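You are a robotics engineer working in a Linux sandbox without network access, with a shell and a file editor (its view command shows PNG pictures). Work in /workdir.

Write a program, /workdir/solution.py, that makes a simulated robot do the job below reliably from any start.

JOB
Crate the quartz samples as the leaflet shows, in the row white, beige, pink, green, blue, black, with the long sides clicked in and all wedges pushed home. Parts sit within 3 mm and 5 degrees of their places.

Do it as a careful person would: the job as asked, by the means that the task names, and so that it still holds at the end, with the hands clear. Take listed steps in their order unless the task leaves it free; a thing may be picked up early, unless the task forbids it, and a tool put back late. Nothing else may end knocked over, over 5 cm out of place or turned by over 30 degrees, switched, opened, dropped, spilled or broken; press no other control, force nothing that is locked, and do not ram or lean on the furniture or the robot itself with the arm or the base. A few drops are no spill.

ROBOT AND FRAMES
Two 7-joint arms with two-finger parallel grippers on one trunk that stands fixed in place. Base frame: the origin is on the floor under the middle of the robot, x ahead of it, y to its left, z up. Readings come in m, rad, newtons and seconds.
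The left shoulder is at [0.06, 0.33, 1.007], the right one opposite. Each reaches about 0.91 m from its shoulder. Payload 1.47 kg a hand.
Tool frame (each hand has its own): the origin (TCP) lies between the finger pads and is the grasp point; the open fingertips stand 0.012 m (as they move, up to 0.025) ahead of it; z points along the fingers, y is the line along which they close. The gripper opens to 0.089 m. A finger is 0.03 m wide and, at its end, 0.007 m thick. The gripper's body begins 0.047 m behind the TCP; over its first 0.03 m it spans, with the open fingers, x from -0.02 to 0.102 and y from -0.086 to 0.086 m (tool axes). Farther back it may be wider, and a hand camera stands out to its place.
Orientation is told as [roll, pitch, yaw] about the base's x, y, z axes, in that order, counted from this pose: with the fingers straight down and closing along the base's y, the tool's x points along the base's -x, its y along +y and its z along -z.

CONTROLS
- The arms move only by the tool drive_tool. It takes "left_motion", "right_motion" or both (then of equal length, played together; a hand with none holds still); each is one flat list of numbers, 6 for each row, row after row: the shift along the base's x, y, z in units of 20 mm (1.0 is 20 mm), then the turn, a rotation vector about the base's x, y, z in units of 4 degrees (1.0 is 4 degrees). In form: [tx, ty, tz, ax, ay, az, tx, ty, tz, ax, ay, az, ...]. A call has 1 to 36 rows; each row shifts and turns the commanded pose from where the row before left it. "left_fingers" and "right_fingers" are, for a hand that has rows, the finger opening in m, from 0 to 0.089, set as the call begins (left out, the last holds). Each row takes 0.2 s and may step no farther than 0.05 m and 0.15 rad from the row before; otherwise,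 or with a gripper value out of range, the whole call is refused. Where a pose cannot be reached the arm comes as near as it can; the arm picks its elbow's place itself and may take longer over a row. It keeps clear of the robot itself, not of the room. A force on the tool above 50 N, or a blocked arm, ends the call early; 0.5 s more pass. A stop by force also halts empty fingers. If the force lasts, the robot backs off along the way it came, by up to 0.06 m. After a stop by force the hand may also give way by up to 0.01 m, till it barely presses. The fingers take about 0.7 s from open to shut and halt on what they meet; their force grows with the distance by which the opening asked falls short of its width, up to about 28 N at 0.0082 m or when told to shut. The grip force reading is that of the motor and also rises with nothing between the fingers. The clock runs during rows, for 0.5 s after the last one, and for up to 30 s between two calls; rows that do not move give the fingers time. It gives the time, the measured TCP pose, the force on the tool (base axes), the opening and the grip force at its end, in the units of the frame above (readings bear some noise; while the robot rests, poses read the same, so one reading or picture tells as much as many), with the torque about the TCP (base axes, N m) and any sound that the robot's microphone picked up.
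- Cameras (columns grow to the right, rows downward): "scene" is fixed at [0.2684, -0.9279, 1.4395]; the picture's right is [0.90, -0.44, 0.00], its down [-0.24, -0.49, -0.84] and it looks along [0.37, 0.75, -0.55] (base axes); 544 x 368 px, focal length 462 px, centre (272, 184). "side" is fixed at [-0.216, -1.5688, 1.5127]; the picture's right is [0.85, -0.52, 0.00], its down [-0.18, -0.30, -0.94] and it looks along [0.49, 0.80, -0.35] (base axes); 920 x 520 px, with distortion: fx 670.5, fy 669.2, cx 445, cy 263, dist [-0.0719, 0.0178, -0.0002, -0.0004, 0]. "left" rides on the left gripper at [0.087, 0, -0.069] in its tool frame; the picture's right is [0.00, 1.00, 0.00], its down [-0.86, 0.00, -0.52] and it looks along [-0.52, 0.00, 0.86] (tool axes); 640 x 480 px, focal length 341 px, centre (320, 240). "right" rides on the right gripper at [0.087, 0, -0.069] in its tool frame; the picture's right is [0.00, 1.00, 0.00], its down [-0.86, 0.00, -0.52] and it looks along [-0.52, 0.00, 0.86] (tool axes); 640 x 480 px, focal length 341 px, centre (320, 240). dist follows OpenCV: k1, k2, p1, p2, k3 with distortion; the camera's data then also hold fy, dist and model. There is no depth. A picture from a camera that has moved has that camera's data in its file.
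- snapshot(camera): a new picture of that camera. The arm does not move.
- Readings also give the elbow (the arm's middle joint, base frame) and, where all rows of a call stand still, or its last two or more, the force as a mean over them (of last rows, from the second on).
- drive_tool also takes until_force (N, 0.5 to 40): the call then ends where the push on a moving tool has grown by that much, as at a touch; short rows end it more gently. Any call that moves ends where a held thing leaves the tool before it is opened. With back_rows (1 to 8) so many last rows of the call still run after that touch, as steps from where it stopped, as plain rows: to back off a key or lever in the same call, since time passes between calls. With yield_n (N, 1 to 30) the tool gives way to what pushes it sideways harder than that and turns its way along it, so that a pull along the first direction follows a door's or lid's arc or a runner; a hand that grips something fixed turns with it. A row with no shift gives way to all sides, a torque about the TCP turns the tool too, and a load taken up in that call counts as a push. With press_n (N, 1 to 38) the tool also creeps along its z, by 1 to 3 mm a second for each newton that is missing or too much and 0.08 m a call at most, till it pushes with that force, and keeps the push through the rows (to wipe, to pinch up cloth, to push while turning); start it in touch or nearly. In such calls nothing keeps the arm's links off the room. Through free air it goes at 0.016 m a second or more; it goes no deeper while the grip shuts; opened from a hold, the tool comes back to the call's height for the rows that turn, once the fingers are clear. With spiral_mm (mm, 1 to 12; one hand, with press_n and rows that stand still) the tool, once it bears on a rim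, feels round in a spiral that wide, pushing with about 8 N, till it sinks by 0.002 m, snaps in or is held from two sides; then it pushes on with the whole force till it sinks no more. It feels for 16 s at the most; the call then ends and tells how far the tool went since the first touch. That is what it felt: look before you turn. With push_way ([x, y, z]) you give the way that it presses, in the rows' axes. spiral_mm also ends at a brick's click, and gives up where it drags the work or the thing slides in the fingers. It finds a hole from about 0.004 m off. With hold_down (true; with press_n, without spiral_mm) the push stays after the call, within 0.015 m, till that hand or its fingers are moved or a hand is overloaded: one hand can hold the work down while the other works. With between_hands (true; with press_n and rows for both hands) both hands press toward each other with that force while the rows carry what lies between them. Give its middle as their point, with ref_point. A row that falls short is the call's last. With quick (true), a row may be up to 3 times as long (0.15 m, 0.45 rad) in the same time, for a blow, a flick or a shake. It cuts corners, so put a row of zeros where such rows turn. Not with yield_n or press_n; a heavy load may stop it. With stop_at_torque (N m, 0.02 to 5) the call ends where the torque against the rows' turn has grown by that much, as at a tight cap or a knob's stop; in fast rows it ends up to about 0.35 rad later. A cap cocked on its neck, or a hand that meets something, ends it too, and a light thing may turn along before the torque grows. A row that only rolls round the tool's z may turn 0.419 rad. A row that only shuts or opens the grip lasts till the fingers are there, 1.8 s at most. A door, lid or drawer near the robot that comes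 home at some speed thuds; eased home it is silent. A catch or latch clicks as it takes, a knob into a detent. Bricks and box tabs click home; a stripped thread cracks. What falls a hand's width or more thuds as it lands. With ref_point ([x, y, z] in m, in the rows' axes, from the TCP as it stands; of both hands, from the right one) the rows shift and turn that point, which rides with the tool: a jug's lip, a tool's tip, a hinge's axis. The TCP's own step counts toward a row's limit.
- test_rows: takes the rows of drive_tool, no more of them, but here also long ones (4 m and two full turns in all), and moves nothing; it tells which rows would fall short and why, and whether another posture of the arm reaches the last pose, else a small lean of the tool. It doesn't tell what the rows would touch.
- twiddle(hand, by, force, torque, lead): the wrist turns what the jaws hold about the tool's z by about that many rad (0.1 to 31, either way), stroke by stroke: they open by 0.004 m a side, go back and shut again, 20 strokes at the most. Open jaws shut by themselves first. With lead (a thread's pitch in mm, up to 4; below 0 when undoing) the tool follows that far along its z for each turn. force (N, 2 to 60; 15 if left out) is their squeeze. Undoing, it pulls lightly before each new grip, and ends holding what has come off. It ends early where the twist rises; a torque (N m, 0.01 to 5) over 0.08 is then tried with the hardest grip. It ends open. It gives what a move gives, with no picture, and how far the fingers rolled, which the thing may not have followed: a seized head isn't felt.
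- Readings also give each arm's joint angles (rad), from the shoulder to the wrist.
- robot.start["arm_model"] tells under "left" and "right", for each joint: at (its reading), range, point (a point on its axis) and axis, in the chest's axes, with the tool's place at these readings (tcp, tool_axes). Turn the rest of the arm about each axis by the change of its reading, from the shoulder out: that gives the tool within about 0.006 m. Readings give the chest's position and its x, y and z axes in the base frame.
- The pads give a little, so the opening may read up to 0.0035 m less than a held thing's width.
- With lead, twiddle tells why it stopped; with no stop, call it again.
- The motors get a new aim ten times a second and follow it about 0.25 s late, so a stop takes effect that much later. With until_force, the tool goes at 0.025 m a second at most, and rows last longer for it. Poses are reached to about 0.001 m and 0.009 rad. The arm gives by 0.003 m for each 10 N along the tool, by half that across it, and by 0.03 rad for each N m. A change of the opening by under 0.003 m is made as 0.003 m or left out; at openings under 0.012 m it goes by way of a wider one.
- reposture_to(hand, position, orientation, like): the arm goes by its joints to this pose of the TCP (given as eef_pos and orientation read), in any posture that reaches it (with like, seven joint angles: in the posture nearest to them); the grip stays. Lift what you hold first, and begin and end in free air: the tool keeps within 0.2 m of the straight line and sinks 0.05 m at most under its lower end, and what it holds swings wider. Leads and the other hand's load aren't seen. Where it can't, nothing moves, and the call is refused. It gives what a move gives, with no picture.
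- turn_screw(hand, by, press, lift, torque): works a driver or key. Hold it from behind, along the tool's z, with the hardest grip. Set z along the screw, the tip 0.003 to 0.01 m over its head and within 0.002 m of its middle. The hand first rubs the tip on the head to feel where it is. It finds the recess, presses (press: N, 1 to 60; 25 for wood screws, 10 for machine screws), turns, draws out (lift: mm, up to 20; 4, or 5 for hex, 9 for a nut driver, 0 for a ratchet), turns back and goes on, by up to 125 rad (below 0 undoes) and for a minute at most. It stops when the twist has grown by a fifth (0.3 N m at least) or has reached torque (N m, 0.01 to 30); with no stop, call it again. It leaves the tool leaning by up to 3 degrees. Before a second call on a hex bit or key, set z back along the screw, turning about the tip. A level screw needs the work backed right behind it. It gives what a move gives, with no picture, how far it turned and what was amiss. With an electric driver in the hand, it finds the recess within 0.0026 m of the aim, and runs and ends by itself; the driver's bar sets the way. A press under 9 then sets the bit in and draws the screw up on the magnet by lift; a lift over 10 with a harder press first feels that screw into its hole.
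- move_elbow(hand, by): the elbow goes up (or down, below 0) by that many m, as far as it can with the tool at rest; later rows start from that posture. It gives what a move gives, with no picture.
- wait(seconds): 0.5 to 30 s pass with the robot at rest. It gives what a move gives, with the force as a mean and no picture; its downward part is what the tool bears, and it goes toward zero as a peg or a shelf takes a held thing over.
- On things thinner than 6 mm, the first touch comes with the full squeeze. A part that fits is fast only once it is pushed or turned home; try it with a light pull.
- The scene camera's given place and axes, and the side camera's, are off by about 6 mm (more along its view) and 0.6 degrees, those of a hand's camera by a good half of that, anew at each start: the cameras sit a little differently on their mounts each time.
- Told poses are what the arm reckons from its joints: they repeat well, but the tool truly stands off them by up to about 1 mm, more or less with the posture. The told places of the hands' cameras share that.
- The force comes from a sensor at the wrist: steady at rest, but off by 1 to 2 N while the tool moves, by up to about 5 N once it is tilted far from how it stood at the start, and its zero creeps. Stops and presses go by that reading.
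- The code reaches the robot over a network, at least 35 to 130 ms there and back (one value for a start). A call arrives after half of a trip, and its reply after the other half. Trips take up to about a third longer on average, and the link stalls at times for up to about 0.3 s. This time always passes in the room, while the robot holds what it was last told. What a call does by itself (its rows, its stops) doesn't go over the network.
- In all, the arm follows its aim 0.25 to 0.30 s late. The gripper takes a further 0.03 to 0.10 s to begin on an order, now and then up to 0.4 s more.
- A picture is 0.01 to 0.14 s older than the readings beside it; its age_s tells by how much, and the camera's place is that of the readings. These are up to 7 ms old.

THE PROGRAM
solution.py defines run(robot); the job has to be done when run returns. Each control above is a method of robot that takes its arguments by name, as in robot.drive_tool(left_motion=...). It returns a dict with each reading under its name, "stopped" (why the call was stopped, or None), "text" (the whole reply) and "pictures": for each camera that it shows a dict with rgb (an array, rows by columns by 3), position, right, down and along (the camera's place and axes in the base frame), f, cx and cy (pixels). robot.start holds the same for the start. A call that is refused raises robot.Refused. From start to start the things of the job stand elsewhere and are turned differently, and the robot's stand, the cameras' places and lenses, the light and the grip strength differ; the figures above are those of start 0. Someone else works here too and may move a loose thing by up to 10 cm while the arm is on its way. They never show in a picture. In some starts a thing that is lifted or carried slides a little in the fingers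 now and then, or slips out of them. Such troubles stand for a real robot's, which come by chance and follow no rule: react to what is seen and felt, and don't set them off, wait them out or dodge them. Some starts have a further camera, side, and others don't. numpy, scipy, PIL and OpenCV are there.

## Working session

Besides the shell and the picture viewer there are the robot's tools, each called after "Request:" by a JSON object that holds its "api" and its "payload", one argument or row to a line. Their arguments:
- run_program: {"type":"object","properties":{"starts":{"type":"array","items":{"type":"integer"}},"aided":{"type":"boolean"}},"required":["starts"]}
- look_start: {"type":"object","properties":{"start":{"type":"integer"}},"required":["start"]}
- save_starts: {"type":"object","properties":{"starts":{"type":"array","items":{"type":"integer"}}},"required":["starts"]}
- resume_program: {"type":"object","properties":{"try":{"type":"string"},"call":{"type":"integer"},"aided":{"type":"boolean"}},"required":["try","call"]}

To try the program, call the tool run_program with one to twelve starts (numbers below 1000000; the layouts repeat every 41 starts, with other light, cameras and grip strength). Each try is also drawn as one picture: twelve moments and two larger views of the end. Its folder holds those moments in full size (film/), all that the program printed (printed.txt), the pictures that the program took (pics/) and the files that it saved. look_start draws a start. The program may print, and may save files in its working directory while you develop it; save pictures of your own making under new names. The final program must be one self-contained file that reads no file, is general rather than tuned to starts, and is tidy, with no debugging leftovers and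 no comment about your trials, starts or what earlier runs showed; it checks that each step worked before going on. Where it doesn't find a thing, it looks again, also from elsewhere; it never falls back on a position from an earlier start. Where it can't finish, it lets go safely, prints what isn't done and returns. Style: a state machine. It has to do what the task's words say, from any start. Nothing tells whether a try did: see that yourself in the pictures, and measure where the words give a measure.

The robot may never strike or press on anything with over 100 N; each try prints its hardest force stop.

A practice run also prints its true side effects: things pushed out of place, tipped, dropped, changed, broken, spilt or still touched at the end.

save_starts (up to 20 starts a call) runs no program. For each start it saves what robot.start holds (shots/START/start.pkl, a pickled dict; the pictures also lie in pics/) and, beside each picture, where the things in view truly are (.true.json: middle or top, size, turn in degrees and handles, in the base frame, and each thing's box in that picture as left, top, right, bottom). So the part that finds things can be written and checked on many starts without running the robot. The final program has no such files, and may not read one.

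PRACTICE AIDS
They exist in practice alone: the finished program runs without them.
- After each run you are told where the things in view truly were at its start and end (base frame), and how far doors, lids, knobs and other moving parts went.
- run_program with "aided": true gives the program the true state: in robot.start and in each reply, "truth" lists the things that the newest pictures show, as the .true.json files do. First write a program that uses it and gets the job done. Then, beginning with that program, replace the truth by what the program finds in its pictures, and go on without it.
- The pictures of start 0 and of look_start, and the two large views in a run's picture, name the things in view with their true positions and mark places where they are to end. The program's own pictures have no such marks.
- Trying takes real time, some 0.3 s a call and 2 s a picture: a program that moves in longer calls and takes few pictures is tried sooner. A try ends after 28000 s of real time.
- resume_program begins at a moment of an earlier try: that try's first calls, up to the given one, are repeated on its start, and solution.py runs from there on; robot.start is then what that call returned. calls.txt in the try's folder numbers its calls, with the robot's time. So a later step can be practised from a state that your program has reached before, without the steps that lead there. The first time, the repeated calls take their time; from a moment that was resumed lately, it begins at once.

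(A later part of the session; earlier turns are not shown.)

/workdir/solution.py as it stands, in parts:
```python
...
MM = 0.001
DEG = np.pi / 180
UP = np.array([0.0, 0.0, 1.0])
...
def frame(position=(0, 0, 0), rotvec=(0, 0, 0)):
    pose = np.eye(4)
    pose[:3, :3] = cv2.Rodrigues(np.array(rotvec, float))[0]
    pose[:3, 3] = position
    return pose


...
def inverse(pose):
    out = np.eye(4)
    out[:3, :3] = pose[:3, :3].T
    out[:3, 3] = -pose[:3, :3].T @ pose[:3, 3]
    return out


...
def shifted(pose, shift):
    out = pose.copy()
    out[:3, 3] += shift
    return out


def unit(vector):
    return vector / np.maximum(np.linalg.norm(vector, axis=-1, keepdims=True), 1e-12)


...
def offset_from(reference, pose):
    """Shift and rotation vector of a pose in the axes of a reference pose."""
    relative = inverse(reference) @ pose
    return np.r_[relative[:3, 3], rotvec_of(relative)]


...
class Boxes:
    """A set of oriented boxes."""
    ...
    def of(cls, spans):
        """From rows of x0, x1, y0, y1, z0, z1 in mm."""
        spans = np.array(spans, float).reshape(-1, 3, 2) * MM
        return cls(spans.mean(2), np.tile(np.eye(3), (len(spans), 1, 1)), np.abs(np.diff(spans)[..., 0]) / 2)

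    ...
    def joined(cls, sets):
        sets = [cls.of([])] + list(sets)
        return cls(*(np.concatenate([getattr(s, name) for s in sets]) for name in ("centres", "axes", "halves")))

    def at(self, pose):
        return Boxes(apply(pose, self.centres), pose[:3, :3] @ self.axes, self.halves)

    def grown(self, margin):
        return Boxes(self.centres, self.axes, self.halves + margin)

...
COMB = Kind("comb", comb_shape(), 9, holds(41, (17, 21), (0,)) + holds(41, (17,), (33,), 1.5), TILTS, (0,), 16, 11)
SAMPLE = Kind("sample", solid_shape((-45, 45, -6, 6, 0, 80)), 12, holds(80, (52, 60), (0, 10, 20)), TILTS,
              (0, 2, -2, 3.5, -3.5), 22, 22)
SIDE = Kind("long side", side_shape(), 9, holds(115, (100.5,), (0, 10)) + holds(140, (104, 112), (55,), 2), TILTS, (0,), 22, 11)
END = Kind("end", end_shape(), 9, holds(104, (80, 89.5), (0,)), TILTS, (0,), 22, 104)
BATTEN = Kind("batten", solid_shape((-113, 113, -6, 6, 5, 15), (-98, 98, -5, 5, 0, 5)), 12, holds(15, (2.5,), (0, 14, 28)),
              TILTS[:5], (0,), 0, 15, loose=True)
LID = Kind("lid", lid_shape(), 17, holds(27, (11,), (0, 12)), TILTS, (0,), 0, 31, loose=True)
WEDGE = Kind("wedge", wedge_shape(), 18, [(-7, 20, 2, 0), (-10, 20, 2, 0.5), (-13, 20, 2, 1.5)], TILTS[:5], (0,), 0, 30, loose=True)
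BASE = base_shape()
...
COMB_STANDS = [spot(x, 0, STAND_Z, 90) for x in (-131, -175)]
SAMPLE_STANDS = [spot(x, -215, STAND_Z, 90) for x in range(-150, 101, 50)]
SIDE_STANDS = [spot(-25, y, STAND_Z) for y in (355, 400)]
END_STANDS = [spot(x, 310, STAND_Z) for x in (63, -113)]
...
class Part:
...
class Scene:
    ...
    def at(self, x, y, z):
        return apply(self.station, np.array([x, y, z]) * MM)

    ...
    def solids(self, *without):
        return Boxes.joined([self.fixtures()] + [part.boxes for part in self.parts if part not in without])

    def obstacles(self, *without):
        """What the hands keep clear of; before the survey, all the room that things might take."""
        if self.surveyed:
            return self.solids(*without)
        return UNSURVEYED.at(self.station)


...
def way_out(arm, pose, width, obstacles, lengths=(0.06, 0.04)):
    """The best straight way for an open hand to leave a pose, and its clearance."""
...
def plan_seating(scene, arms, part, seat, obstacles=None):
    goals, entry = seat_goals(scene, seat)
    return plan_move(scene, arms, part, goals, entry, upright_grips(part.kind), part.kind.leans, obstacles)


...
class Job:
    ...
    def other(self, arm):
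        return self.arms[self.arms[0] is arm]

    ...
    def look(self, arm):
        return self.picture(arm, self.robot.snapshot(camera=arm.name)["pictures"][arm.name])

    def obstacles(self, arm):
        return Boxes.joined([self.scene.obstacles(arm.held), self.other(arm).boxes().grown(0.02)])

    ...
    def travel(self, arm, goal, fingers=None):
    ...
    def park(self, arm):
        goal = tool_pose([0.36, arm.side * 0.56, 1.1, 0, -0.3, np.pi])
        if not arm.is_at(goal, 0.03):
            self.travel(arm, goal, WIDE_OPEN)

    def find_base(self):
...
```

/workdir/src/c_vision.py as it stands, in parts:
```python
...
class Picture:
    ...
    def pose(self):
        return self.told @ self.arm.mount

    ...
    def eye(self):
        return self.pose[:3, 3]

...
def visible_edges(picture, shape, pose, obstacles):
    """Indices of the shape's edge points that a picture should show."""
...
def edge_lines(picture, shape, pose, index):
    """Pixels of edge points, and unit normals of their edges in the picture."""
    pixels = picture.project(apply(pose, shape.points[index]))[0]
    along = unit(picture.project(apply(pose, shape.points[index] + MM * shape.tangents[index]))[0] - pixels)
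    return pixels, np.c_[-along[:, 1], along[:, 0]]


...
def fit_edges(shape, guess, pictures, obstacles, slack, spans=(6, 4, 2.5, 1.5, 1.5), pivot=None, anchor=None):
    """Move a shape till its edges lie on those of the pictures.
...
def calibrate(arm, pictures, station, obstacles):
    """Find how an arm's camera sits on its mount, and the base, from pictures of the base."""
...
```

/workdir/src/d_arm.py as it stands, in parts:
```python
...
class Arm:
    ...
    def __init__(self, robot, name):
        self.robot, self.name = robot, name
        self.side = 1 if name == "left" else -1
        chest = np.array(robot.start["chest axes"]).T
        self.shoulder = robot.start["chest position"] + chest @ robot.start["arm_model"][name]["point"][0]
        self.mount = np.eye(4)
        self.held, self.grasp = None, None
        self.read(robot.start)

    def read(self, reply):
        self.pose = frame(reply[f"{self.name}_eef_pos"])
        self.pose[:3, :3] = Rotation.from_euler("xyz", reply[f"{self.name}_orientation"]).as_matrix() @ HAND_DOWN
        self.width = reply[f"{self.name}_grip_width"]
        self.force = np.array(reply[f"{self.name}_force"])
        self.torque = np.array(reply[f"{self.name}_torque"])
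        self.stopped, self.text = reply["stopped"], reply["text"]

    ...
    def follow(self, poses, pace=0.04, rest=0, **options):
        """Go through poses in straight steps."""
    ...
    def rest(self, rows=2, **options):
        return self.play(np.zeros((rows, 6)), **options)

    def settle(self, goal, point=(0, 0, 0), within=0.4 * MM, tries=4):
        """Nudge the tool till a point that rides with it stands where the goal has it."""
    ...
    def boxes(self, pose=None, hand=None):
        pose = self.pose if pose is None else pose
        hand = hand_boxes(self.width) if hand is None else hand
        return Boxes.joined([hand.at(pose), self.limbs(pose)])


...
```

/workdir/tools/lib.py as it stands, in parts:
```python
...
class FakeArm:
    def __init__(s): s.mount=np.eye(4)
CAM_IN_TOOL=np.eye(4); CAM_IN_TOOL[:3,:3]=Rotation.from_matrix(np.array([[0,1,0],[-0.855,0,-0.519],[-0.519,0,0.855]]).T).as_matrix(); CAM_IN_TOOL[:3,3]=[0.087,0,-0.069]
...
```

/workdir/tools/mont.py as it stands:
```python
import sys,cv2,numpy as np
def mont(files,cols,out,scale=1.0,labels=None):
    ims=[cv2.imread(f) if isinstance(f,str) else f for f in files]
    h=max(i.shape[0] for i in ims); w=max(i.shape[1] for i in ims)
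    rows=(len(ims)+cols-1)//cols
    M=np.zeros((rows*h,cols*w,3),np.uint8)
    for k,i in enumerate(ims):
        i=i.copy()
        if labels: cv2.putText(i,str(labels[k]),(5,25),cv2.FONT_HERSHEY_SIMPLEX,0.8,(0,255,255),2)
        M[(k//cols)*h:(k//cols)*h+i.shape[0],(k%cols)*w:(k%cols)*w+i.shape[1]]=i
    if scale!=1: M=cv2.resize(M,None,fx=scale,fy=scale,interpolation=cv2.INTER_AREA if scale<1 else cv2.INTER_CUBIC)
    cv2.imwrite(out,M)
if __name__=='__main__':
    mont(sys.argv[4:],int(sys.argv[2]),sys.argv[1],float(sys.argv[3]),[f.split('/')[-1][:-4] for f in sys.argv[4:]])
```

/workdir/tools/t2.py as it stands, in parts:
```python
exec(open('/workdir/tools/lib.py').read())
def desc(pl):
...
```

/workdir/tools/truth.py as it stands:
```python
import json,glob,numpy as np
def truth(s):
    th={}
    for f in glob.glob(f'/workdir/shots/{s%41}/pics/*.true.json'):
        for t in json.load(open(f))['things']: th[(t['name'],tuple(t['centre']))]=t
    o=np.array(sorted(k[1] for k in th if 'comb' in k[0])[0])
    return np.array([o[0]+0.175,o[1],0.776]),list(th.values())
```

View /workdir/view/m.png

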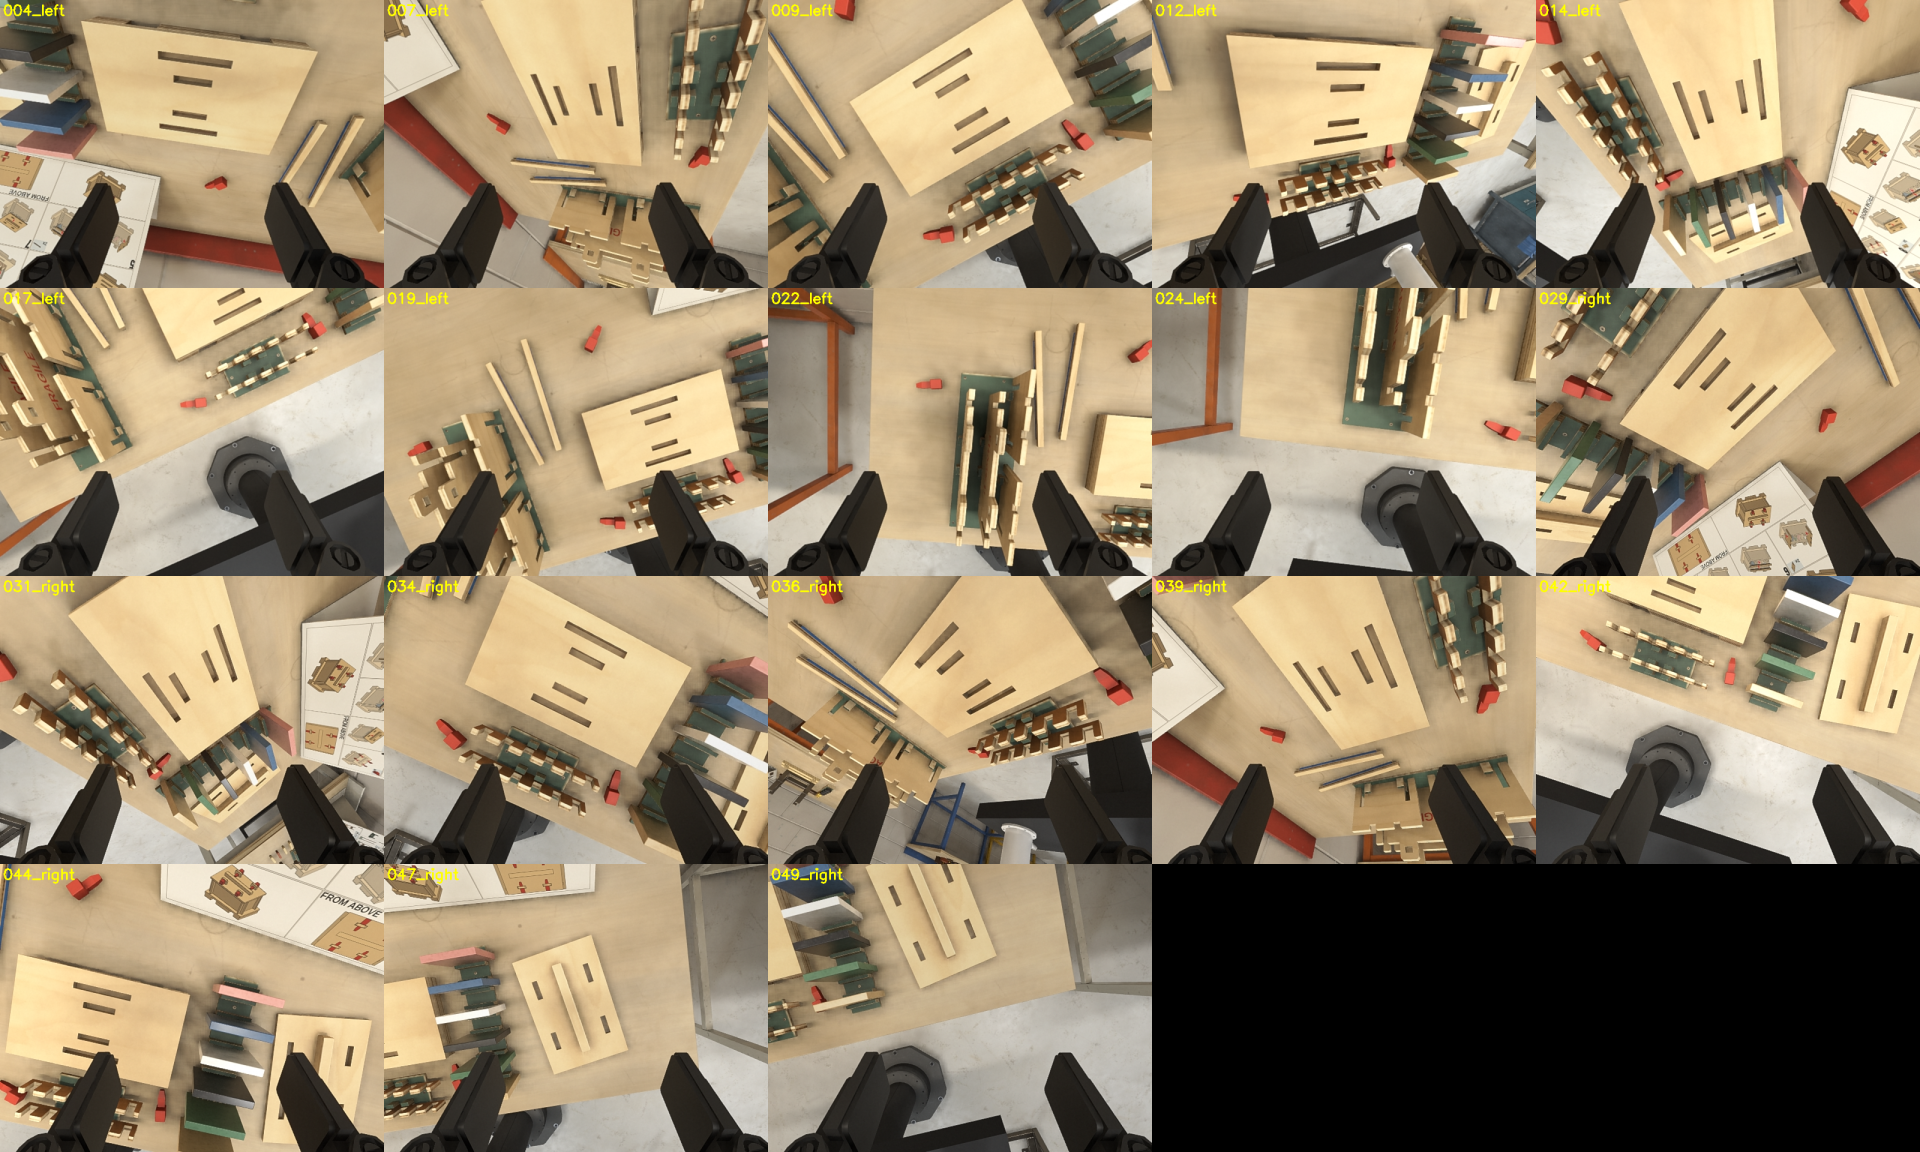

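```bash
cd /workdir; python3 - <<'E'
s=open('src/d_arm.py').read()
s=s.replace("""        self.mount = np.eye(4)
        self.held""","""        self.mount = np.eye(4)     # correction to its camera's told pose
        self.bias = np.zeros(3)    # correction to all its told positions
        self.held""")
s=s.replace("""frame(reply[f"{self.name}_eef_pos"])""","""frame(reply[f"{self.name}_eef_pos"] + self.bias)""")
open('src/d_arm.py','w').write(s)
s=open('src/c_vision.py').read()
s=s.replace("return self.told @ self.arm.mount","return shifted(self.told @ self.arm.mount, self.arm.bias)")
open('src/c_vision.py','w').write(s)
s=open('tools/lib.py').read()
s=s.replace("s.mount=np.eye(4)","s.mount=np.eye(4); s.bias=np.zeros(3)")
open('tools/lib.py','w').write(s)
E
cat > src/y_dev.py <<'E'
import pickle, time, base64, copy, zlib
np.set_printoptions(precision=2, suppress=True, linewidth=200)
class Spy:
    def __init__(s, robot, first=0):
        s.robot=robot; s.start=robot.start; s.Refused=robot.Refused; s.n=first; s.truth=robot.start.get('truth',[]); s.t0=time.time()
    def __getattr__(s, name):
        if name.startswith('__') or name=='robot': raise AttributeError(name)
        f=getattr(s.robot,name)
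        def call(**kw):
            r=f(**kw); s.n+=1
            if 'truth' in r: s.truth=r['truth']
            if name=='drive_tool':
                h='left' if 'left_motion' in kw else 'right'
                opts={k:v for k,v in kw.items() if not k.endswith('motion')}
                extra=[l for l in r['text'].split('\n') if not l.startswith(('left_','right_','clock','chest'))]
                print(f"   #{s.n} t={r['clock']} {h[0]} rows={len(kw[h+'_motion'])//6} {opts} pos={np.array(r[h+'_eef_pos'])*1000} F={r[h+'_force']} T={r[h+'_torque']} w={r[h+'_grip_width']*1000:.1f} g={r[h+'_grasp_force']} J7={r[h+'_joint angles'][6]:.2f}", r['stopped'] or '', ' | '.join(extra))
            else: print(f"   #{s.n} {name} {kw if name!='test_rows' else r['text']}")
            return r
        return call
def mmdeg(v): return np.array(v)/np.repeat([MM,DEG],3)
def draw(pic,items,obst=None,k=2):
    im=cv2.resize(np.ascontiguousarray(pic.rgb[...,::-1]),None,fx=k,fy=k,interpolation=cv2.INTER_CUBIC)
    for it in items:
        shape,pose=it[:2]; col=it[2] if len(it)>2 else (0,255,0)
        idx=visible_edges(pic,shape,pose,obst or Boxes.of([]))
        if len(idx):
            px,n=edge_lines(pic,shape,pose,idx)
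            for p,nn in zip(px,n):
                t=np.array([nn[1],-nn[0]])*1.5; a=((p+0.5)*k-0.5+t)*16; b=((p+0.5)*k-0.5-t)*16
                cv2.line(im,tuple(a.astype(int)),tuple(b.astype(int)),col,1,cv2.LINE_AA,4)
    return im
def part_from_truth(t):
    c=np.array(t['centre']); n=t['name']; yaw=t['yaw']*DEG
    if 'wedge' in n:
        p=frame(c,(0,0,yaw+np.pi/2))@frame((-0.015,0,-0.010)); return Part(WEDGE,p)
    if 'batten' in n: return Part(BATTEN,frame(c,(0,0,yaw))@frame((0,0,-0.0075)))
    if 'lid' in n: return Part(LID,frame(c,(0,0,yaw))@frame((0,0,-0.0135)))
E
cat > src/z_exp2.py <<'E'
def run(robot):
    spy=Spy(robot); job=Job(spy); sc=job.scene
    loose={}
    def note_truth():
        for t in spy.truth:
            p=part_from_truth(t)
            if p: p.pose[2,3]=0.74; loose[tuple(t['centre'])]=p
    note_truth()
    job.find_base(); left,right=job.arms
    job.park(right); job.calibrate(left); note_truth(); job.park(left); job.calibrate(right); note_truth()
    right.bias=left.station[:3,3]-right.station[:3,3]; right.pose=shifted(right.pose,right.bias); sc.station=left.station
    print('station',sc.station[:3,3]*1000,'bias',right.bias*1000)
    for k,st in((COMB,COMB_STANDS),(SIDE,SIDE_STANDS),(END,END_STANDS)): sc.parts+=[Part(k,sc.station@x) for x in st]
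    sc.parts+=[Part(SAMPLE,sc.station@x,c) for x,c in zip(SAMPLE_STANDS,'beige green black white blue pink'.split())]
    sc.parts+=list(loose.values()); sc.surveyed=True
    def shot(name,pic,items,ob): cv2.imwrite(f'ov_{spy.n:03d}_{name}.jpg',draw(pic,items,ob))
    for seat in job.seats:
        print('=====',seat,'real',round(time.time()-spy.t0))
        plans=[pl for p in sc.parts if p.kind is seat.kind and p.colour==seat.colour and not p.seated for pl in [plan_seating(sc,job.arms,p,seat)] if pl]
        if not plans: print('NO PLAN'); continue
        plan=min(plans,key=lambda p:p.cost); arm,part,kind=plan.arm,plan.part,seat.kind
        print('plan',arm.name,plan.cost,mmdeg(offset_from(np.eye(4),plan.grip.pose)),plan.opening)
        job.park(job.other(arm)); job.travel(arm,plan.before,plan.opening)
        pic=job.look(arm)
        fit=fit_edges(kind.shape,part.pose,[pic],sc.solids(part),(4,3,0.7,0.5,0,3),(10,6,4,2.5,1.5,1.5))
        print('pre fit',mmdeg(offset_from(part.pose,fit.pose)),fit.share,fit.count,mmdeg(fit.doubt)); shot('pre',pic,[(kind.shape,fit.pose)],sc.solids(part))
        change=fit.pose@inverse(part.pose); part.pose=fit.pose
        before,pick,lifted=(change@p for p in(plan.before,plan.pick,plan.lifted))
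        arm.follow([before],pace=0.02)
        arm.follow([pick],pace=0.005,until_force=6); arm.settle(pick)
        arm.rest(3,fingers=0)
        arm.held=part; arm.grasp=plan.grip.pose.copy()
        rel=offset_from(arm.grasp,inverse(plan.pick@inverse(plan.grip.pose))@inverse(change)@arm.pose); print('grasp off',mmdeg(rel))
        arm.grasp=arm.grasp@frame((rel[0],0,rel[2]),(0,rel[4],0))
        arm.follow([shifted(arm.pose,lifted[:3,3]-pick[:3,3])],pace=0.008)
        hover=shifted(plan.goal,plan.entry)
        job.travel(arm,hover@arm.grasp); arm.settle(hover@arm.grasp,inverse(arm.grasp)[:3,3])
        pic=job.look(arm); guess=arm.pose@inverse(arm.grasp)
        fit=fit_edges(kind.shape,guess,[pic],sc.solids(part),(4,1,4,0.7,4,0.7),(8,5,3,2,1.5,1.5),pivot=arm.grasp[:3,3])
        bfit=fit_edges(BASE,sc.station,[pic],Boxes.joined([kind.shape.boxes.at(fit.pose)]+[p.boxes for p in sc.parts if p is not part]),(1,1,1,0,0,0.3),(4,3,2,1.5))
        print('hand fit',mmdeg(offset_from(guess,fit.pose)),fit.share,fit.count,mmdeg(fit.doubt)); print('base fit',mmdeg(offset_from(sc.station,bfit.pose)),bfit.share,bfit.count,mmdeg(bfit.doubt))
        shot('hover',pic,[(kind.shape,fit.pose),(BASE,bfit.pose,(0,0,255))],Boxes.joined([sc.solids(part),kind.shape.boxes.grown(-0.0003).at(fit.pose)]))
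        arm.grasp=inverse(fit.pose)@arm.pose
        foot=inverse(arm.grasp)[:3,3]
        arm.settle(hover@arm.grasp,foot)
        def where(tag):
            o=mmdeg(offset_from(plan.goal,arm.pose@inverse(arm.grasp))); print(tag,o); return o
        where('hover')
        way=-unit(plan.entry)
        if kind is WEDGE:
            arm.follow([shifted(plan.goal,0.8*MM*UP+3*MM*way)@arm.grasp],pace=0.003,until_force=8); where('in')
            arm.follow([shifted(arm.pose,12*MM*plan.goal[:3,0])],pace=0.001,until_force=30); where('pushed')
        else:
            arm.follow([shifted(arm.pose,-plan.entry-3*MM*UP)],pace=0.003,until_force=5); o=where('down')
            if o[2]>2.5:
                arm.rest(2,press_n=10,spiral_mm=3,push_way=[0,0,-1]); o=where('spiral')
            if kind is SIDE:
                arm.follow([shifted(arm.pose,-14*MM*UP)],pace=0.001,until_force=36); o=where('pressed')
                arm.rest(2); where('rest')
                arm.follow([shifted(arm.pose,14*MM*UP)],pace=0.001,until_force=40 if arm.force[2]>36 else max(1,arm.force[2])+4); where('pulled')
                arm.follow([plan.goal@arm.grasp],pace=0.001); where('back')
        width=plan.grip.width+0.005
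        arm.rest(3,fingers=width); arm.held=None; part.pose=plan.goal; part.seated=True
        out,gap=way_out(arm,arm.pose,width,sc.obstacles(part))
        arm.follow([out],pace=0.012)
        pic=job.look(arm)
        fit=fit_edges(kind.shape,part.pose,[pic],sc.solids(part),(3,2,3,2,1,2),(8,5,3,2,1.5,1.5))
        print('after fit',mmdeg(offset_from(part.pose,fit.pose)),fit.share,fit.count,mmdeg(fit.doubt)); shot('after',pic,[(kind.shape,fit.pose)],sc.solids(part))
    for a in job.arms: job.park(a)
E
cat > tools/build.sh <<'E'
#!/bin/bash
# usage: build.sh [tail]
cd /workdir; cat src/[a-x]_*.py ${1:+src/y_dev.py src/$1.py} > solution.py; python3 -c "import ast;ast.parse(open('/workdir/solution.py').read())"; wc -l solution.py
E
tools/build.sh z_exp2
```

```text
1219 solution.py
```

Request:
{"api": "run_program", "payload": {
  "starts": [8],
  "aided": true
}}

```text
start 8: the program crashed; ended at 606 s after 344 calls; force stops 0; side effects: none; picture: runs/008_start8/film.png
truly, at the start (base frame, m): notched comb middle [0.35, 0.02, 0.766], turned -90.0 degrees; short crate end middle [0.412, 0.33, 0.798], turned 0.0 degrees; padded batten middle [0.575, 0.249, 0.747], turned 1.0 degrees; notched comb middle [0.394, 0.02, 0.766], turned -90.0 degrees; short crate end middle [0.588, 0.33, 0.798], turned 0.0 degrees; padded batten middle [0.548, 0.201, 0.747], turned -178.0 degrees; white quartz sample middle [0.525, -0.195, 0.786], turned -90.0 degrees; beige quartz sample middle [0.375, -0.195, 0.786], turned -90.0 degrees; pink quartz sample middle [0.625, -0.195, 0.786], turned -90.0 degrees; green quartz sample middle [0.425, -0.195, 0.786], turned -90.0 degrees; blue quartz sample middle [0.575, -0.195, 0.786], turned -90.0 degrees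; black quartz sample middle [0.475, -0.195, 0.786], turned -90.0 degrees; slotted crate lid middle [0.494, -0.399, 0.753], turned 35.0 degrees; red crate wedge middle [0.392, 0.259, 0.75], turned -87.0 degrees; red crate wedge middle [0.375, 0.147, 0.75], turned -89.0 degrees; red crate wedge middle [0.361, 0.205, 0.75], turned -4.0 degrees
truly, at the end (base frame, m): notched comb middle [0.549, 0.021, 0.785], turned -89.0 degrees; short crate end middle [0.522, 0.125, 0.828], turned 1.0 degrees; padded batten middle [0.55, 0.02, 0.872], turned -89.0 degrees; notched comb middle [0.498, 0.02, 0.785], turned -89.0 degrees; short crate end middle [0.525, -0.084, 0.828], turned 1.0 degrees; padded batten middle [0.622, 0.202, 0.746], turned -178.0 degrees; white quartz sample middle [0.524, 0.103, 0.824], turned 1.0 degrees; beige quartz sample middle [0.524, 0.07, 0.824], turned 1.0 degrees; pink quartz sample middle [0.524, 0.037, 0.824], turned 1.0 degrees; green quartz sample middle [0.524, 0.004, 0.824], turned 1.0 degrees; blue quartz sample middle [0.524, -0.029, 0.824], turned 1.0 degrees; black quartz sample middle [0.527, -0.063, 0.824], turned 1.0 degrees; slotted crate lid middle [0.494, -0.399, 0.753], turned 35.0 degrees; red crate wedge middle [0.392, 0.259, 0.75], turned -87.0 degrees; red crate wedge middle [0.375, 0.147, 0.75], turned -89.0 degrees; red crate wedge middle [0.361, 0.205, 0.75], turned -4.0 degrees
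46.4 200.4 826.9] F=[0.6, 0.0, 0.0] T=[-0.02, 0.09, 0.0] w=28.1 g=0.1 J7=-0.27  left joints allow a turn about the tool's z of: [3.142, -3.491]
   #339 t=598.8 l rows=13 {'until_force': 6} pos=[547.  199.8 779.9] F=[0.4, -0.2, 0.9] T=[0.01, 0.07, -0.01] w=28.3 g=0.1 J7=-0.31 stopped in row 13 (left hand): the force on the tool changed by as much as was asked; the commanded pose now lies on the row's line, as far along as the tool got left joints allow a turn about the tool's z of: [4.014, -3.491] | stopped in row 13 (left hand): the force on the tool changed by as much as was asked; the commanded pose now lies on the row's line, as far along as the tool got
   #340 t=600.0 l rows=3 {} pos=[548.7 198.  770.9] F=[1.4, -3.0, 6.5] T=[-0.06, 0.14, 0.01] w=30.4 g=2.5 J7=-0.33  left joints allow a turn about the tool's z of: [4.014, -3.491]
   #341 t=601.6 l rows=2 {} pos=[547.  200.1 766.6] F=[1.4, -3.2, 8.8] T=[0.03, 0.03, -0.07] w=31.5 g=11.3 J7=-0.33  left joints allow a turn about the tool's z of: [4.014, -3.491]
   #342 t=603.1 l rows=3 {'left_fingers': 0.0} pos=[547.  200.2 767. ] F=[0.8, -3.2, 9.9] T=[0.01, 0.03, 0.06] w=31.3 g=21.4 J7=-0.33  left joints allow a turn about the tool's z of: [4.014, -3.491]
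grasp off [ 0.01 -0.01 -0.21  0.11  0.29 -0.03]
   #343 t=604.8 l rows=1 {} pos=[546.8 200.4 775.9] F=[-2.4, -3.1, 15.2] T=[-0.07, 0.26, 0.1] w=10.3 g=26.9 J7=-0.33  left joints allow a turn about the tool's z of: [4.014, -3.491]
   #344 t=606.2 l rows=35 {} pos=[532.3 206.6 796.7] F=[0.7, 0.1, 0.2] T=[-0.01, 0.1, 0.0] w=0.0 g=0.1 J7=-0.28 stopped in row 4 (left hand): the held thing left the tool; the commanded pose is now the measured one left joints allow a turn about the tool's z of: [3.316, -3.491] | stopped in row 4 (left hand): the held thing left the tool; the commanded pose is now the measured one
Traceback (most recent call last):
  File "solution.py", line 1187, in run
    job.travel(arm,hover@arm.grasp); arm.settle(hover@arm.grasp,inverse(arm.grasp)[:3,3])
    ~~~~~~~~~~^^^^^^^^^^^^^^^^^^^^^
  File "solution.py", line 1067, in travel
    raise Trouble(f"stopped on the way: {arm.stopped}")
<run_path>.Trouble: stopped on the way: stopped in row 4 (left hand): the held thing left the tool; the commanded pose is now the measured one
```

```bash
cd /workdir; sed -e 's/left joints allow[^]]*]//; s/right joints allow[^]]*]//; s/ | stopped.*//; s/the force on the tool changed by as much as was asked; the commanded pose now lies on the row.s line, as far along as the tool got/FORCE/' runs/008_start8/printed.txt > /tmp/p.txt; grep -n "=====" /tmp/p.txt; sed -n '26,125p' /tmp/p.txt | cut -c1-260
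```

```text
24:===== far comb real 41
58:===== near comb real 86
87:===== white sample real 119
119:===== beige sample real 157
153:===== pink sample real 195
187:===== green sample real 235
221:===== blue sample real 273
255:===== black sample real 311
288:===== far long side real 342
330:===== near long side real 395
370:===== right end real 456
404:===== left end real 498
434:===== far batten real 549
465:===== near batten real 606
   #23 t=58.2 r rows=22 {'right_fingers': 0.089} pos=[ 359.9 -559.2 1099.6] F=[0.3, 0.1, -0.5] T=[-0.03, 0.03, 0.01] w=88.8 g=0.1 J7=-1.06  
   #24 t=62.5 l rows=18 {'left_fingers': 0.033} pos=[349.7  18.5 846.8] F=[-0.1, -0.2, -0.2] T=[0.02, -0.01, 0.0] w=32.9 g=0.0 J7=-0.14  
   #25 snapshot {'camera': 'left'}
pre fit [ 0.01 -0.45  0.35 -0.02 -0.   -0.1 ] 0.7448637225984648 240 [0.12 0.09 0.19 0.3  0.   0.06]
   #26 t=63.5 l rows=1 {} pos=[349.7  18.7 847.4] F=[-0.2, -0.2, 0.0] T=[0.04, -0.02, -0.01] w=32.9 g=0.0 J7=-0.15  
   #27 t=66.5 l rows=12 {'until_force': 6} pos=[350.2  18.9 787.6] F=[0.1, -0.1, 0.1] T=[0.01, 0.02, 0.0] w=32.9 g=0.1 J7=-0.07  
   #28 t=67.6 l rows=2 {} pos=[349.   18.8 787.8] F=[0.2, -0.2, 0.3] T=[0.03, 0.03, 0.01] w=32.9 g=0.1 J7=-0.08  
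   #29 t=68.6 l rows=2 {} pos=[350.3  18.7 788. ] F=[0.0, -0.4, 0.1] T=[0.05, -0.01, 0.0] w=32.9 g=0.1 J7=-0.07  
   #30 t=69.7 l rows=2 {} pos=[348.9  18.9 787.9] F=[0.1, -0.4, 0.2] T=[0.06, 0.01, 0.0] w=32.9 g=0.0 J7=-0.08  
   #31 t=70.7 l rows=2 {} pos=[350.1  18.4 788.1] F=[-0.1, -0.3, -0.1] T=[0.03, -0.01, 0.0] w=32.9 g=0.0 J7=-0.07  
   #32 t=72.4 l rows=3 {'left_fingers': 0.0} pos=[350.   18.4 788. ] F=[-0.1, -0.2, -0.1] T=[0.03, -0.02, 0.0] w=8.7 g=28.1 J7=-0.07  
grasp off [ 0.34 -0.46 -0.25 -0.02 -0.17 -0.26]
   #33 t=73.6 l rows=3 {} pos=[349.6  18.6 809.6] F=[0.1, -0.4, -0.3] T=[0.05, 0.02, 0.01] w=8.7 g=28.3 J7=-0.10  
   #34 t=77.5 l rows=16 {} pos=[550.2  18.2 822.3] F=[0.3, -0.2, -0.3] T=[0.04, 0.04, 0.0] w=8.7 g=27.8 J7=-0.47  
   #35 t=78.6 l rows=2 {} pos=[550.1  18.6 823.3] F=[0.0, -0.1, -0.2] T=[0.02, -0.01, 0.0] w=8.7 g=28.1 J7=-0.46  
   #36 t=79.6 l rows=2 {} pos=[550.2  18.4 822.3] F=[0.0, -0.3, -0.2] T=[0.04, 0.0, 0.0] w=8.7 g=27.7 J7=-0.46  
   #37 t=80.7 l rows=2 {} pos=[549.   18.5 823.1] F=[0.0, 0.0, -0.3] T=[-0.01, 0.0, -0.01] w=8.7 g=28.2 J7=-0.46  
   #38 t=81.7 l rows=2 {} pos=[550.5  18.3 822. ] F=[0.0, -0.2, -0.2] T=[0.01, 0.01, 0.01] w=8.7 g=27.9 J7=-0.46  
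   #39 snapshot {'camera': 'left'}
hand fit [-0.17  0.16  0.28 -0.19 -0.11 -0.19] 0.5816719533710037 118 [0.08 0.1  0.13 0.31 0.12 0.1 ]
base fit [ 0.21 -0.28  0.58 -0.    0.   -0.01] 0.9604981337657593 107 [0.06 0.12 0.1  0.   0.   0.07]
   #40 t=82.9 l rows=2 {} pos=[550.6  18.1 822.9] F=[-0.1, -0.1, -0.4] T=[0.01, -0.01, 0.01] w=8.7 g=28.0 J7=-0.47  
   #41 t=84.0 l rows=2 {} pos=[550.6  18.2 822.9] F=[0.0, -0.1, -0.4] T=[0.01, 0.0, 0.0] w=8.7 g=27.4 J7=-0.47  
   #42 t=85.0 l rows=2 {} pos=[550.7  19.4 821.8] F=[0.0, -0.3, -0.1] T=[0.04, 0.0, 0.01] w=8.7 g=28.2 J7=-0.47  
   #43 t=86.1 l rows=2 {} pos=[550.5  18.3 822.8] F=[0.1, -0.1, -0.3] T=[0.02, 0.01, 0.01] w=8.7 g=28.0 J7=-0.47  
hover [-0.11 -0.02 16.43  0.1  -0.17  0.03]
   #44 t=88.4 l rows=7 {'until_force': 5} pos=[550.4  18.1 806.9] F=[0.8, 0.1, 0.7] T=[0.0, 0.01, 0.01] w=8.7 g=27.8 J7=-0.46 stopped in row 7 (left hand): FORCE 
down [-0.31  0.03  0.53  0.04 -0.17 -0.09]
   #45 t=89.8 l rows=3 {'left_fingers': 0.014000000000000002} pos=[550.1  18.1 806.7] F=[-0.1, -0.2, 0.2] T=[0.03, -0.02, 0.0] w=14.0 g=0.1 J7=-0.45  
   #46 t=91.7 l rows=6 {} pos=[550.4  18.4 867.3] F=[0.1, -0.2, 0.1] T=[0.02, 0.01, 0.01] w=14.0 g=0.1 J7=-0.49  
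   #47 snapshot {'camera': 'left'}
after fit [-0.41  0.18  0.46  0.15  0.18  0.07] 0.6756631861871228 233 [0.14 0.12 0.25 0.39 0.17 0.07]
===== near comb real 86
plan left 0.08000000000001098 [  0.     0.    41.33   0.   180.     0.  ] 0.033
   #48 t=94.0 l rows=7 {'left_fingers': 0.033} pos=[393.2  18.7 846.8] F=[0.1, -0.1, -0.1] T=[0.02, 0.01, 0.0] w=33.1 g=0.2 J7=-0.22  
   #49 snapshot {'camera': 'left'}
pre fit [-0.12 -0.48  0.25 -0.06 -0.   -0.14] 0.706525746902463 233 [0.11 0.1  0.17 0.33 0.   0.07]
   #50 t=95.0 l rows=1 {} pos=[393.2  18.9 848. ] F=[0.3, -0.2, 0.1] T=[0.02, 0.04, 0.01] w=33.1 g=0.0 J7=-0.23  
   #51 t=98.2 l rows=13 {'until_force': 6} pos=[393.6  18.4 787.8] F=[0.0, -0.2, 0.1] T=[0.03, 0.0, 0.0] w=33.1 g=0.1 J7=-0.15  
   #52 t=99.3 l rows=2 {} pos=[393.4  18.6 787.8] F=[0.2, -0.1, -0.3] T=[0.01, 0.02, 0.01] w=33.1 g=0.1 J7=-0.15  
   #53 t=100.9 l rows=3 {'left_fingers': 0.0} pos=[393.3  18.6 787.7] F=[0.2, 0.1, 0.0] T=[-0.02, 0.03, 0.01] w=9.2 g=28.0 J7=-0.15  
grasp off [-0.01  0.24 -0.05  0.05  0.    0.04]
   #54 t=102.2 l rows=3 {} pos=[393.9  18.4 810. ] F=[-0.1, -0.3, -0.4] T=[0.04, -0.02, -0.01] w=9.2 g=27.8 J7=-0.18  
   #55 t=105.1 l rows=11 {} pos=[497.7  19.2 821.8] F=[0.0, -0.4, -0.3] T=[0.05, 0.0, 0.01] w=9.2 g=27.6 J7=-0.38  
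   #56 t=106.1 l rows=2 {} pos=[498.  18. 823.] F=[0.0, -0.2, -0.2] T=[0.02, 0.0, 0.01] w=9.2 g=28.0 J7=-0.38  
   #57 t=107.2 l rows=2 {} pos=[498.3  19.  821.8] F=[0.0, -0.1, -0.4] T=[0.01, 0.0, 0.01] w=9.2 g=27.7 J7=-0.38  
   #58 t=108.2 l rows=2 {} pos=[498.3  19.  822.6] F=[0.2, -0.3, -0.2] T=[0.05, 0.04, 0.0] w=9.2 g=28.0 J7=-0.38  
   #59 t=109.3 l rows=2 {} pos=[497.3  18.3 822.7] F=[0.4, -0.1, -0.3] T=[0.03, 0.06, 0.01] w=9.2 g=28.2 J7=-0.37  
   #60 snapshot {'camera': 'left'}
hand fit [ 0.38  0.11  0.02 -0.12 -0.04 -0.1 ] 0.5523478287166326 120 [0.08 0.1  0.13 0.32 0.13 0.1 ]
base fit [ 0.15  0.01  0.38 -0.   -0.   -0.  ] 0.9448436023594072 84 [0.06 0.13 0.1  0.   0.   0.07]
   #61 t=110.5 l rows=2 {} pos=[498.3  17.9 822.5] F=[0.1, -0.1, -0.3] T=[0.02, 0.02, 0.0] w=9.2 g=27.9 J7=-0.37  
   #62 t=111.5 l rows=2 {} pos=[498.6  19.3 822.4] F=[0.2, -0.2, -0.1] T=[0.03, 0.02, 0.0] w=8.7 g=28.0 J7=-0.38  
   #63 t=112.6 l rows=2 {} pos=[498.3  18.  822.4] F=[0.1, -0.1, -0.3] T=[0.01, 0.01, -0.01] w=8.7 g=27.5 J7=-0.37  
hover [-0.28 -0.16 15.97 -0.24 -0.04  0.23]
   #64 t=114.8 l rows=7 {'until_force': 5} pos=[498.7  18.  806.7] F=[0.5, -0.2, 0.3] T=[0.05, 0.07, 0.0] w=8.7 g=28.1 J7=-0.35 stopped in row 7 (left hand): FORCE 
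down [-0.28 -0.56  0.27 -0.24 -0.04  0.23]
   #65 t=116.3 l rows=3 {'left_fingers': 0.014000000000000002} pos=[498.7  18.  806.7] F=[0.2, -0.3, 0.1] T=[0.04, 0.02, 0.0] w=14.0 g=0.0 J7=-0.35  
   #66 t=117.9 l rows=5 {} pos=[497.7  17.4 867.1] F=[-0.1, -0.1, -0.1] T=[0.01, -0.02, -0.01] w=14.0 g=0.0 J7=-0.40  
   #67 snapshot {'camera': 'left'}
after fit [-1.02  0.01  0.69  0.28  0.27  0.2 ] 0.6758160571126517 232 [0.11 0.12 0.21 0.4  0.15 0.07]
===== white sample real 119
plan right 0.0 [  0.     0.    76.38   0.   180.     0.  ] 0.036000000000000004
   #68 t=123.1 l rows=19 {'left_fingers': 0.089} pos=[ 360.4  560.4 1100.1] F=[-0.7, -0.6, 0.1] T=[0.08, -0.11, 0.02] w=88.8 g=0.0 J7=0.06  
   #69 t=127.2 r rows=17 {'right_fingers': 0.036000000000000004} pos=[ 524.7 -196.1  881.6] F=[-0.1, 0.0, 0.1] T=[-0.02, 0.0, 0.02] w=36.1 g=0.1 J7=1.14  
   #70 snapshot {'camera': 'right'}
pre fit [ 0.47  0.   -0.18  0.11  0.    0.09] 0.9001507035618916 56 [0.24 0.22 0.56 0.29 0.   0.22]
   #71 t=128.2 r rows=1 {} pos=[ 524.9 -195.   883. ] F=[-0.3, 0.1, 0.1] T=[-0.02, -0.03, 0.02] w=36.1 g=0.1 J7=1.14  
   #72 t=131.4 r rows=13 {'until_force': 6} pos=[ 525.3 -195.2  821.2] F=[0.0, 0.0, 0.1] T=[0.01, 0.01, 0.03] w=36.1 g=0.0 J7=1.10  
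   #73 t=132.5 r rows=2 {} pos=[ 525.4 -195.3  822.5] F=[0.0, 0.1, 0.3] T=[-0.01, 0.01, 0.03] w=36.1 g=0.1 J7=1.10  
   #74 t=133.6 r rows=2 {} pos=[ 524.6 -194.9  821.5] F=[-0.3, 0.1, 0.2] T=[-0.02, -0.04, 0.03] w=36.1 g=0.1 J7=1.10  
   #75 t=134.6 r rows=2 {} pos=[ 525.4 -195.2  822.3] F=[0.1, 0.2, 0.2] T=[-0.02, 0.03, 0.02] w=36.1 g=0.0 J7=1.10  
   #76 t=135.7 r rows=2 {} pos=[ 525.4 -195.2  822.3] F=[0.0, 0.2, 0.4] T=[-0.02, 0.01, 0.03] w=36.1 g=0.3 J7=1.10  
   #77 t=137.3 r rows=3 {'right_fingers': 0.0} pos=[ 524.6 -195.1  822.3] F=[0.0, 0.4, 0.0] T=[0.0, -0.06, 0.02] w=12.0 g=28.2 J7=1.10  
grasp off [-0.1   0.55 -0.33 -0.01 -0.    0.04]
   #78 t=138.8 r rows=4 {} pos=[ 525.  -195.4  850. ] F=[-0.4, 0.4, -2.0] T=[-0.08, -0.06, 0.02] w=12.0 g=28.1 J7=1.11  
   #79 t=144.3 r rows=24 {} pos=[524.7 101.6 887.2] F=[-0.2, 0.4, -2.0] T=[-0.06, -0.02, 0.02] w=12.0 g=27.9 J7=0.28  
   #80 t=145.3 r rows=2 {} pos=[524.8 101.6 887.4] F=[-0.3, 0.4, -2.2] T=[-0.06, -0.03, 0.02] w=12.0 g=27.9 J7=0.28  
   #81 t=146.4 r rows=2 {} pos=[525.7 102.4 887.4] F=[-0.2, 0.0, -2.2] T=[-0.02, -0.03, 0.02] w=12.0 g=27.9 J7=0.29  
   #82 t=147.4 r rows=2 {} pos=[525.5 101.3 888. ] F=[0.0, 0.1, -2.0] T=[-0.03, 0.0, 0.03] w=12.0 g=27.6 J7=0.29  
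   #83 t=148.5 r rows=2 {} pos=[524.7 101.6 887.3] F=[-0.3, 0.2, -1.9] T=[-0.03, -0.03, 0.02] w=12.0 g=28.3 J7=0.29  
   #84 snapshot {'camera': 'right'}
hand fit [ 0.49  0.64  0.65 -0.15  0.16 -0.  ] 0.8982545222894514 48 [0.19 0.17 0.24 0.2  0.13 0.28]
base fit [-0.42 -0.33  0.37 -0.    0.    0.  ] 0.9137727161428477 122 [0.1  0.12 0.19 0.   0.   0.08]
   #85 t=149.7 r rows=2 {} pos=[526.  102.5 886.6] F=[-0.2, 0.1, -1.7] T=[-0.02, -0.02, 0.02] w=12.0 g=27.4 J7=0.29  
   #86 t=150.7 r rows=2 {} pos=[526.  102.4 886.7] F=[-0.4, 0.3, -1.8] T=[-0.05, -0.04, 0.03] w=12.0 g=27.8 J7=0.29  
hover [-0.28 -0.16 26.87 -0.33  0.04 -0.06]
   #87 t=154.0 r rows=11 {'until_force': 5} pos=[525.9 101.9 860. ] F=[-0.1, 0.6, -1.3] T=[-0.1, -0.06, 0.01] w=12.0 g=28.2 J7=0.27 stopped in row 11 (right hand): FORCE 
down [-0.18  0.42  0.17 -0.27  0.04 -0.06]
   #88 t=155.5 r rows=3 {'right_fingers': 0.017} pos=[525.8 101.9 860. ] F=[-0.1, 0.2, 0.1] T=[-0.03, -0.01, 0.01] w=16.3 g=0.1 J7=0.27  
   #89 t=157.3 r rows=6 {} pos=[525.8 101.7 920.5] F=[-0.2, 0.0, -0.1] T=[-0.02, -0.01, 0.02] w=16.3 g=0.1 J7=0.31  
   #90 snapshot {'camera': 'right'}
after fit [-0.35  0.03 -0.67 -0.03  0.17 -0.27] 0.8855524270455273 55 [0.28 0.3  0.5  0.43 0.22 0.25]
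===== beige sample real 157
plan left 0.0 [  0.     0.    76.38   0.   180.     0.  ] 0.036000000000000004
   #91 t=162.8 r rows=21 {'right_fingers': 0.089} pos=[ 360.8 -559.9 1100. ] F=[-0.1, 0.3, -0.2] T=[-0.05, -0.02, 0.01] w=88.8 g=0.1 J7=-1.05  
   #92 t=168.1 l rows=23 {'left_fingers': 0.036000000000000004} pos=[ 374.9 -195.9  882.1] F=[0.2, 0.0, 0.1] T=[0.0, 0.02, 0.01] w=36.1 g=0.0 J7=-0.78  
   #93 snapshot {'camera': 'left'}
pre fit [ 0.34 -0.66 -0.12  0.03 -0.   -0.1 ] 0.75507146161863 53 [0.24 0.26 0.61 0.35 0.   0.24]
   #94 t=169.0 l rows=1 {} pos=[ 374.5 -196.   883. ] F=[0.1, 0.0, 0.1] T=[-0.01, 0.0, 0.0] w=36.1 g=0.2 J7=-0.79  
```

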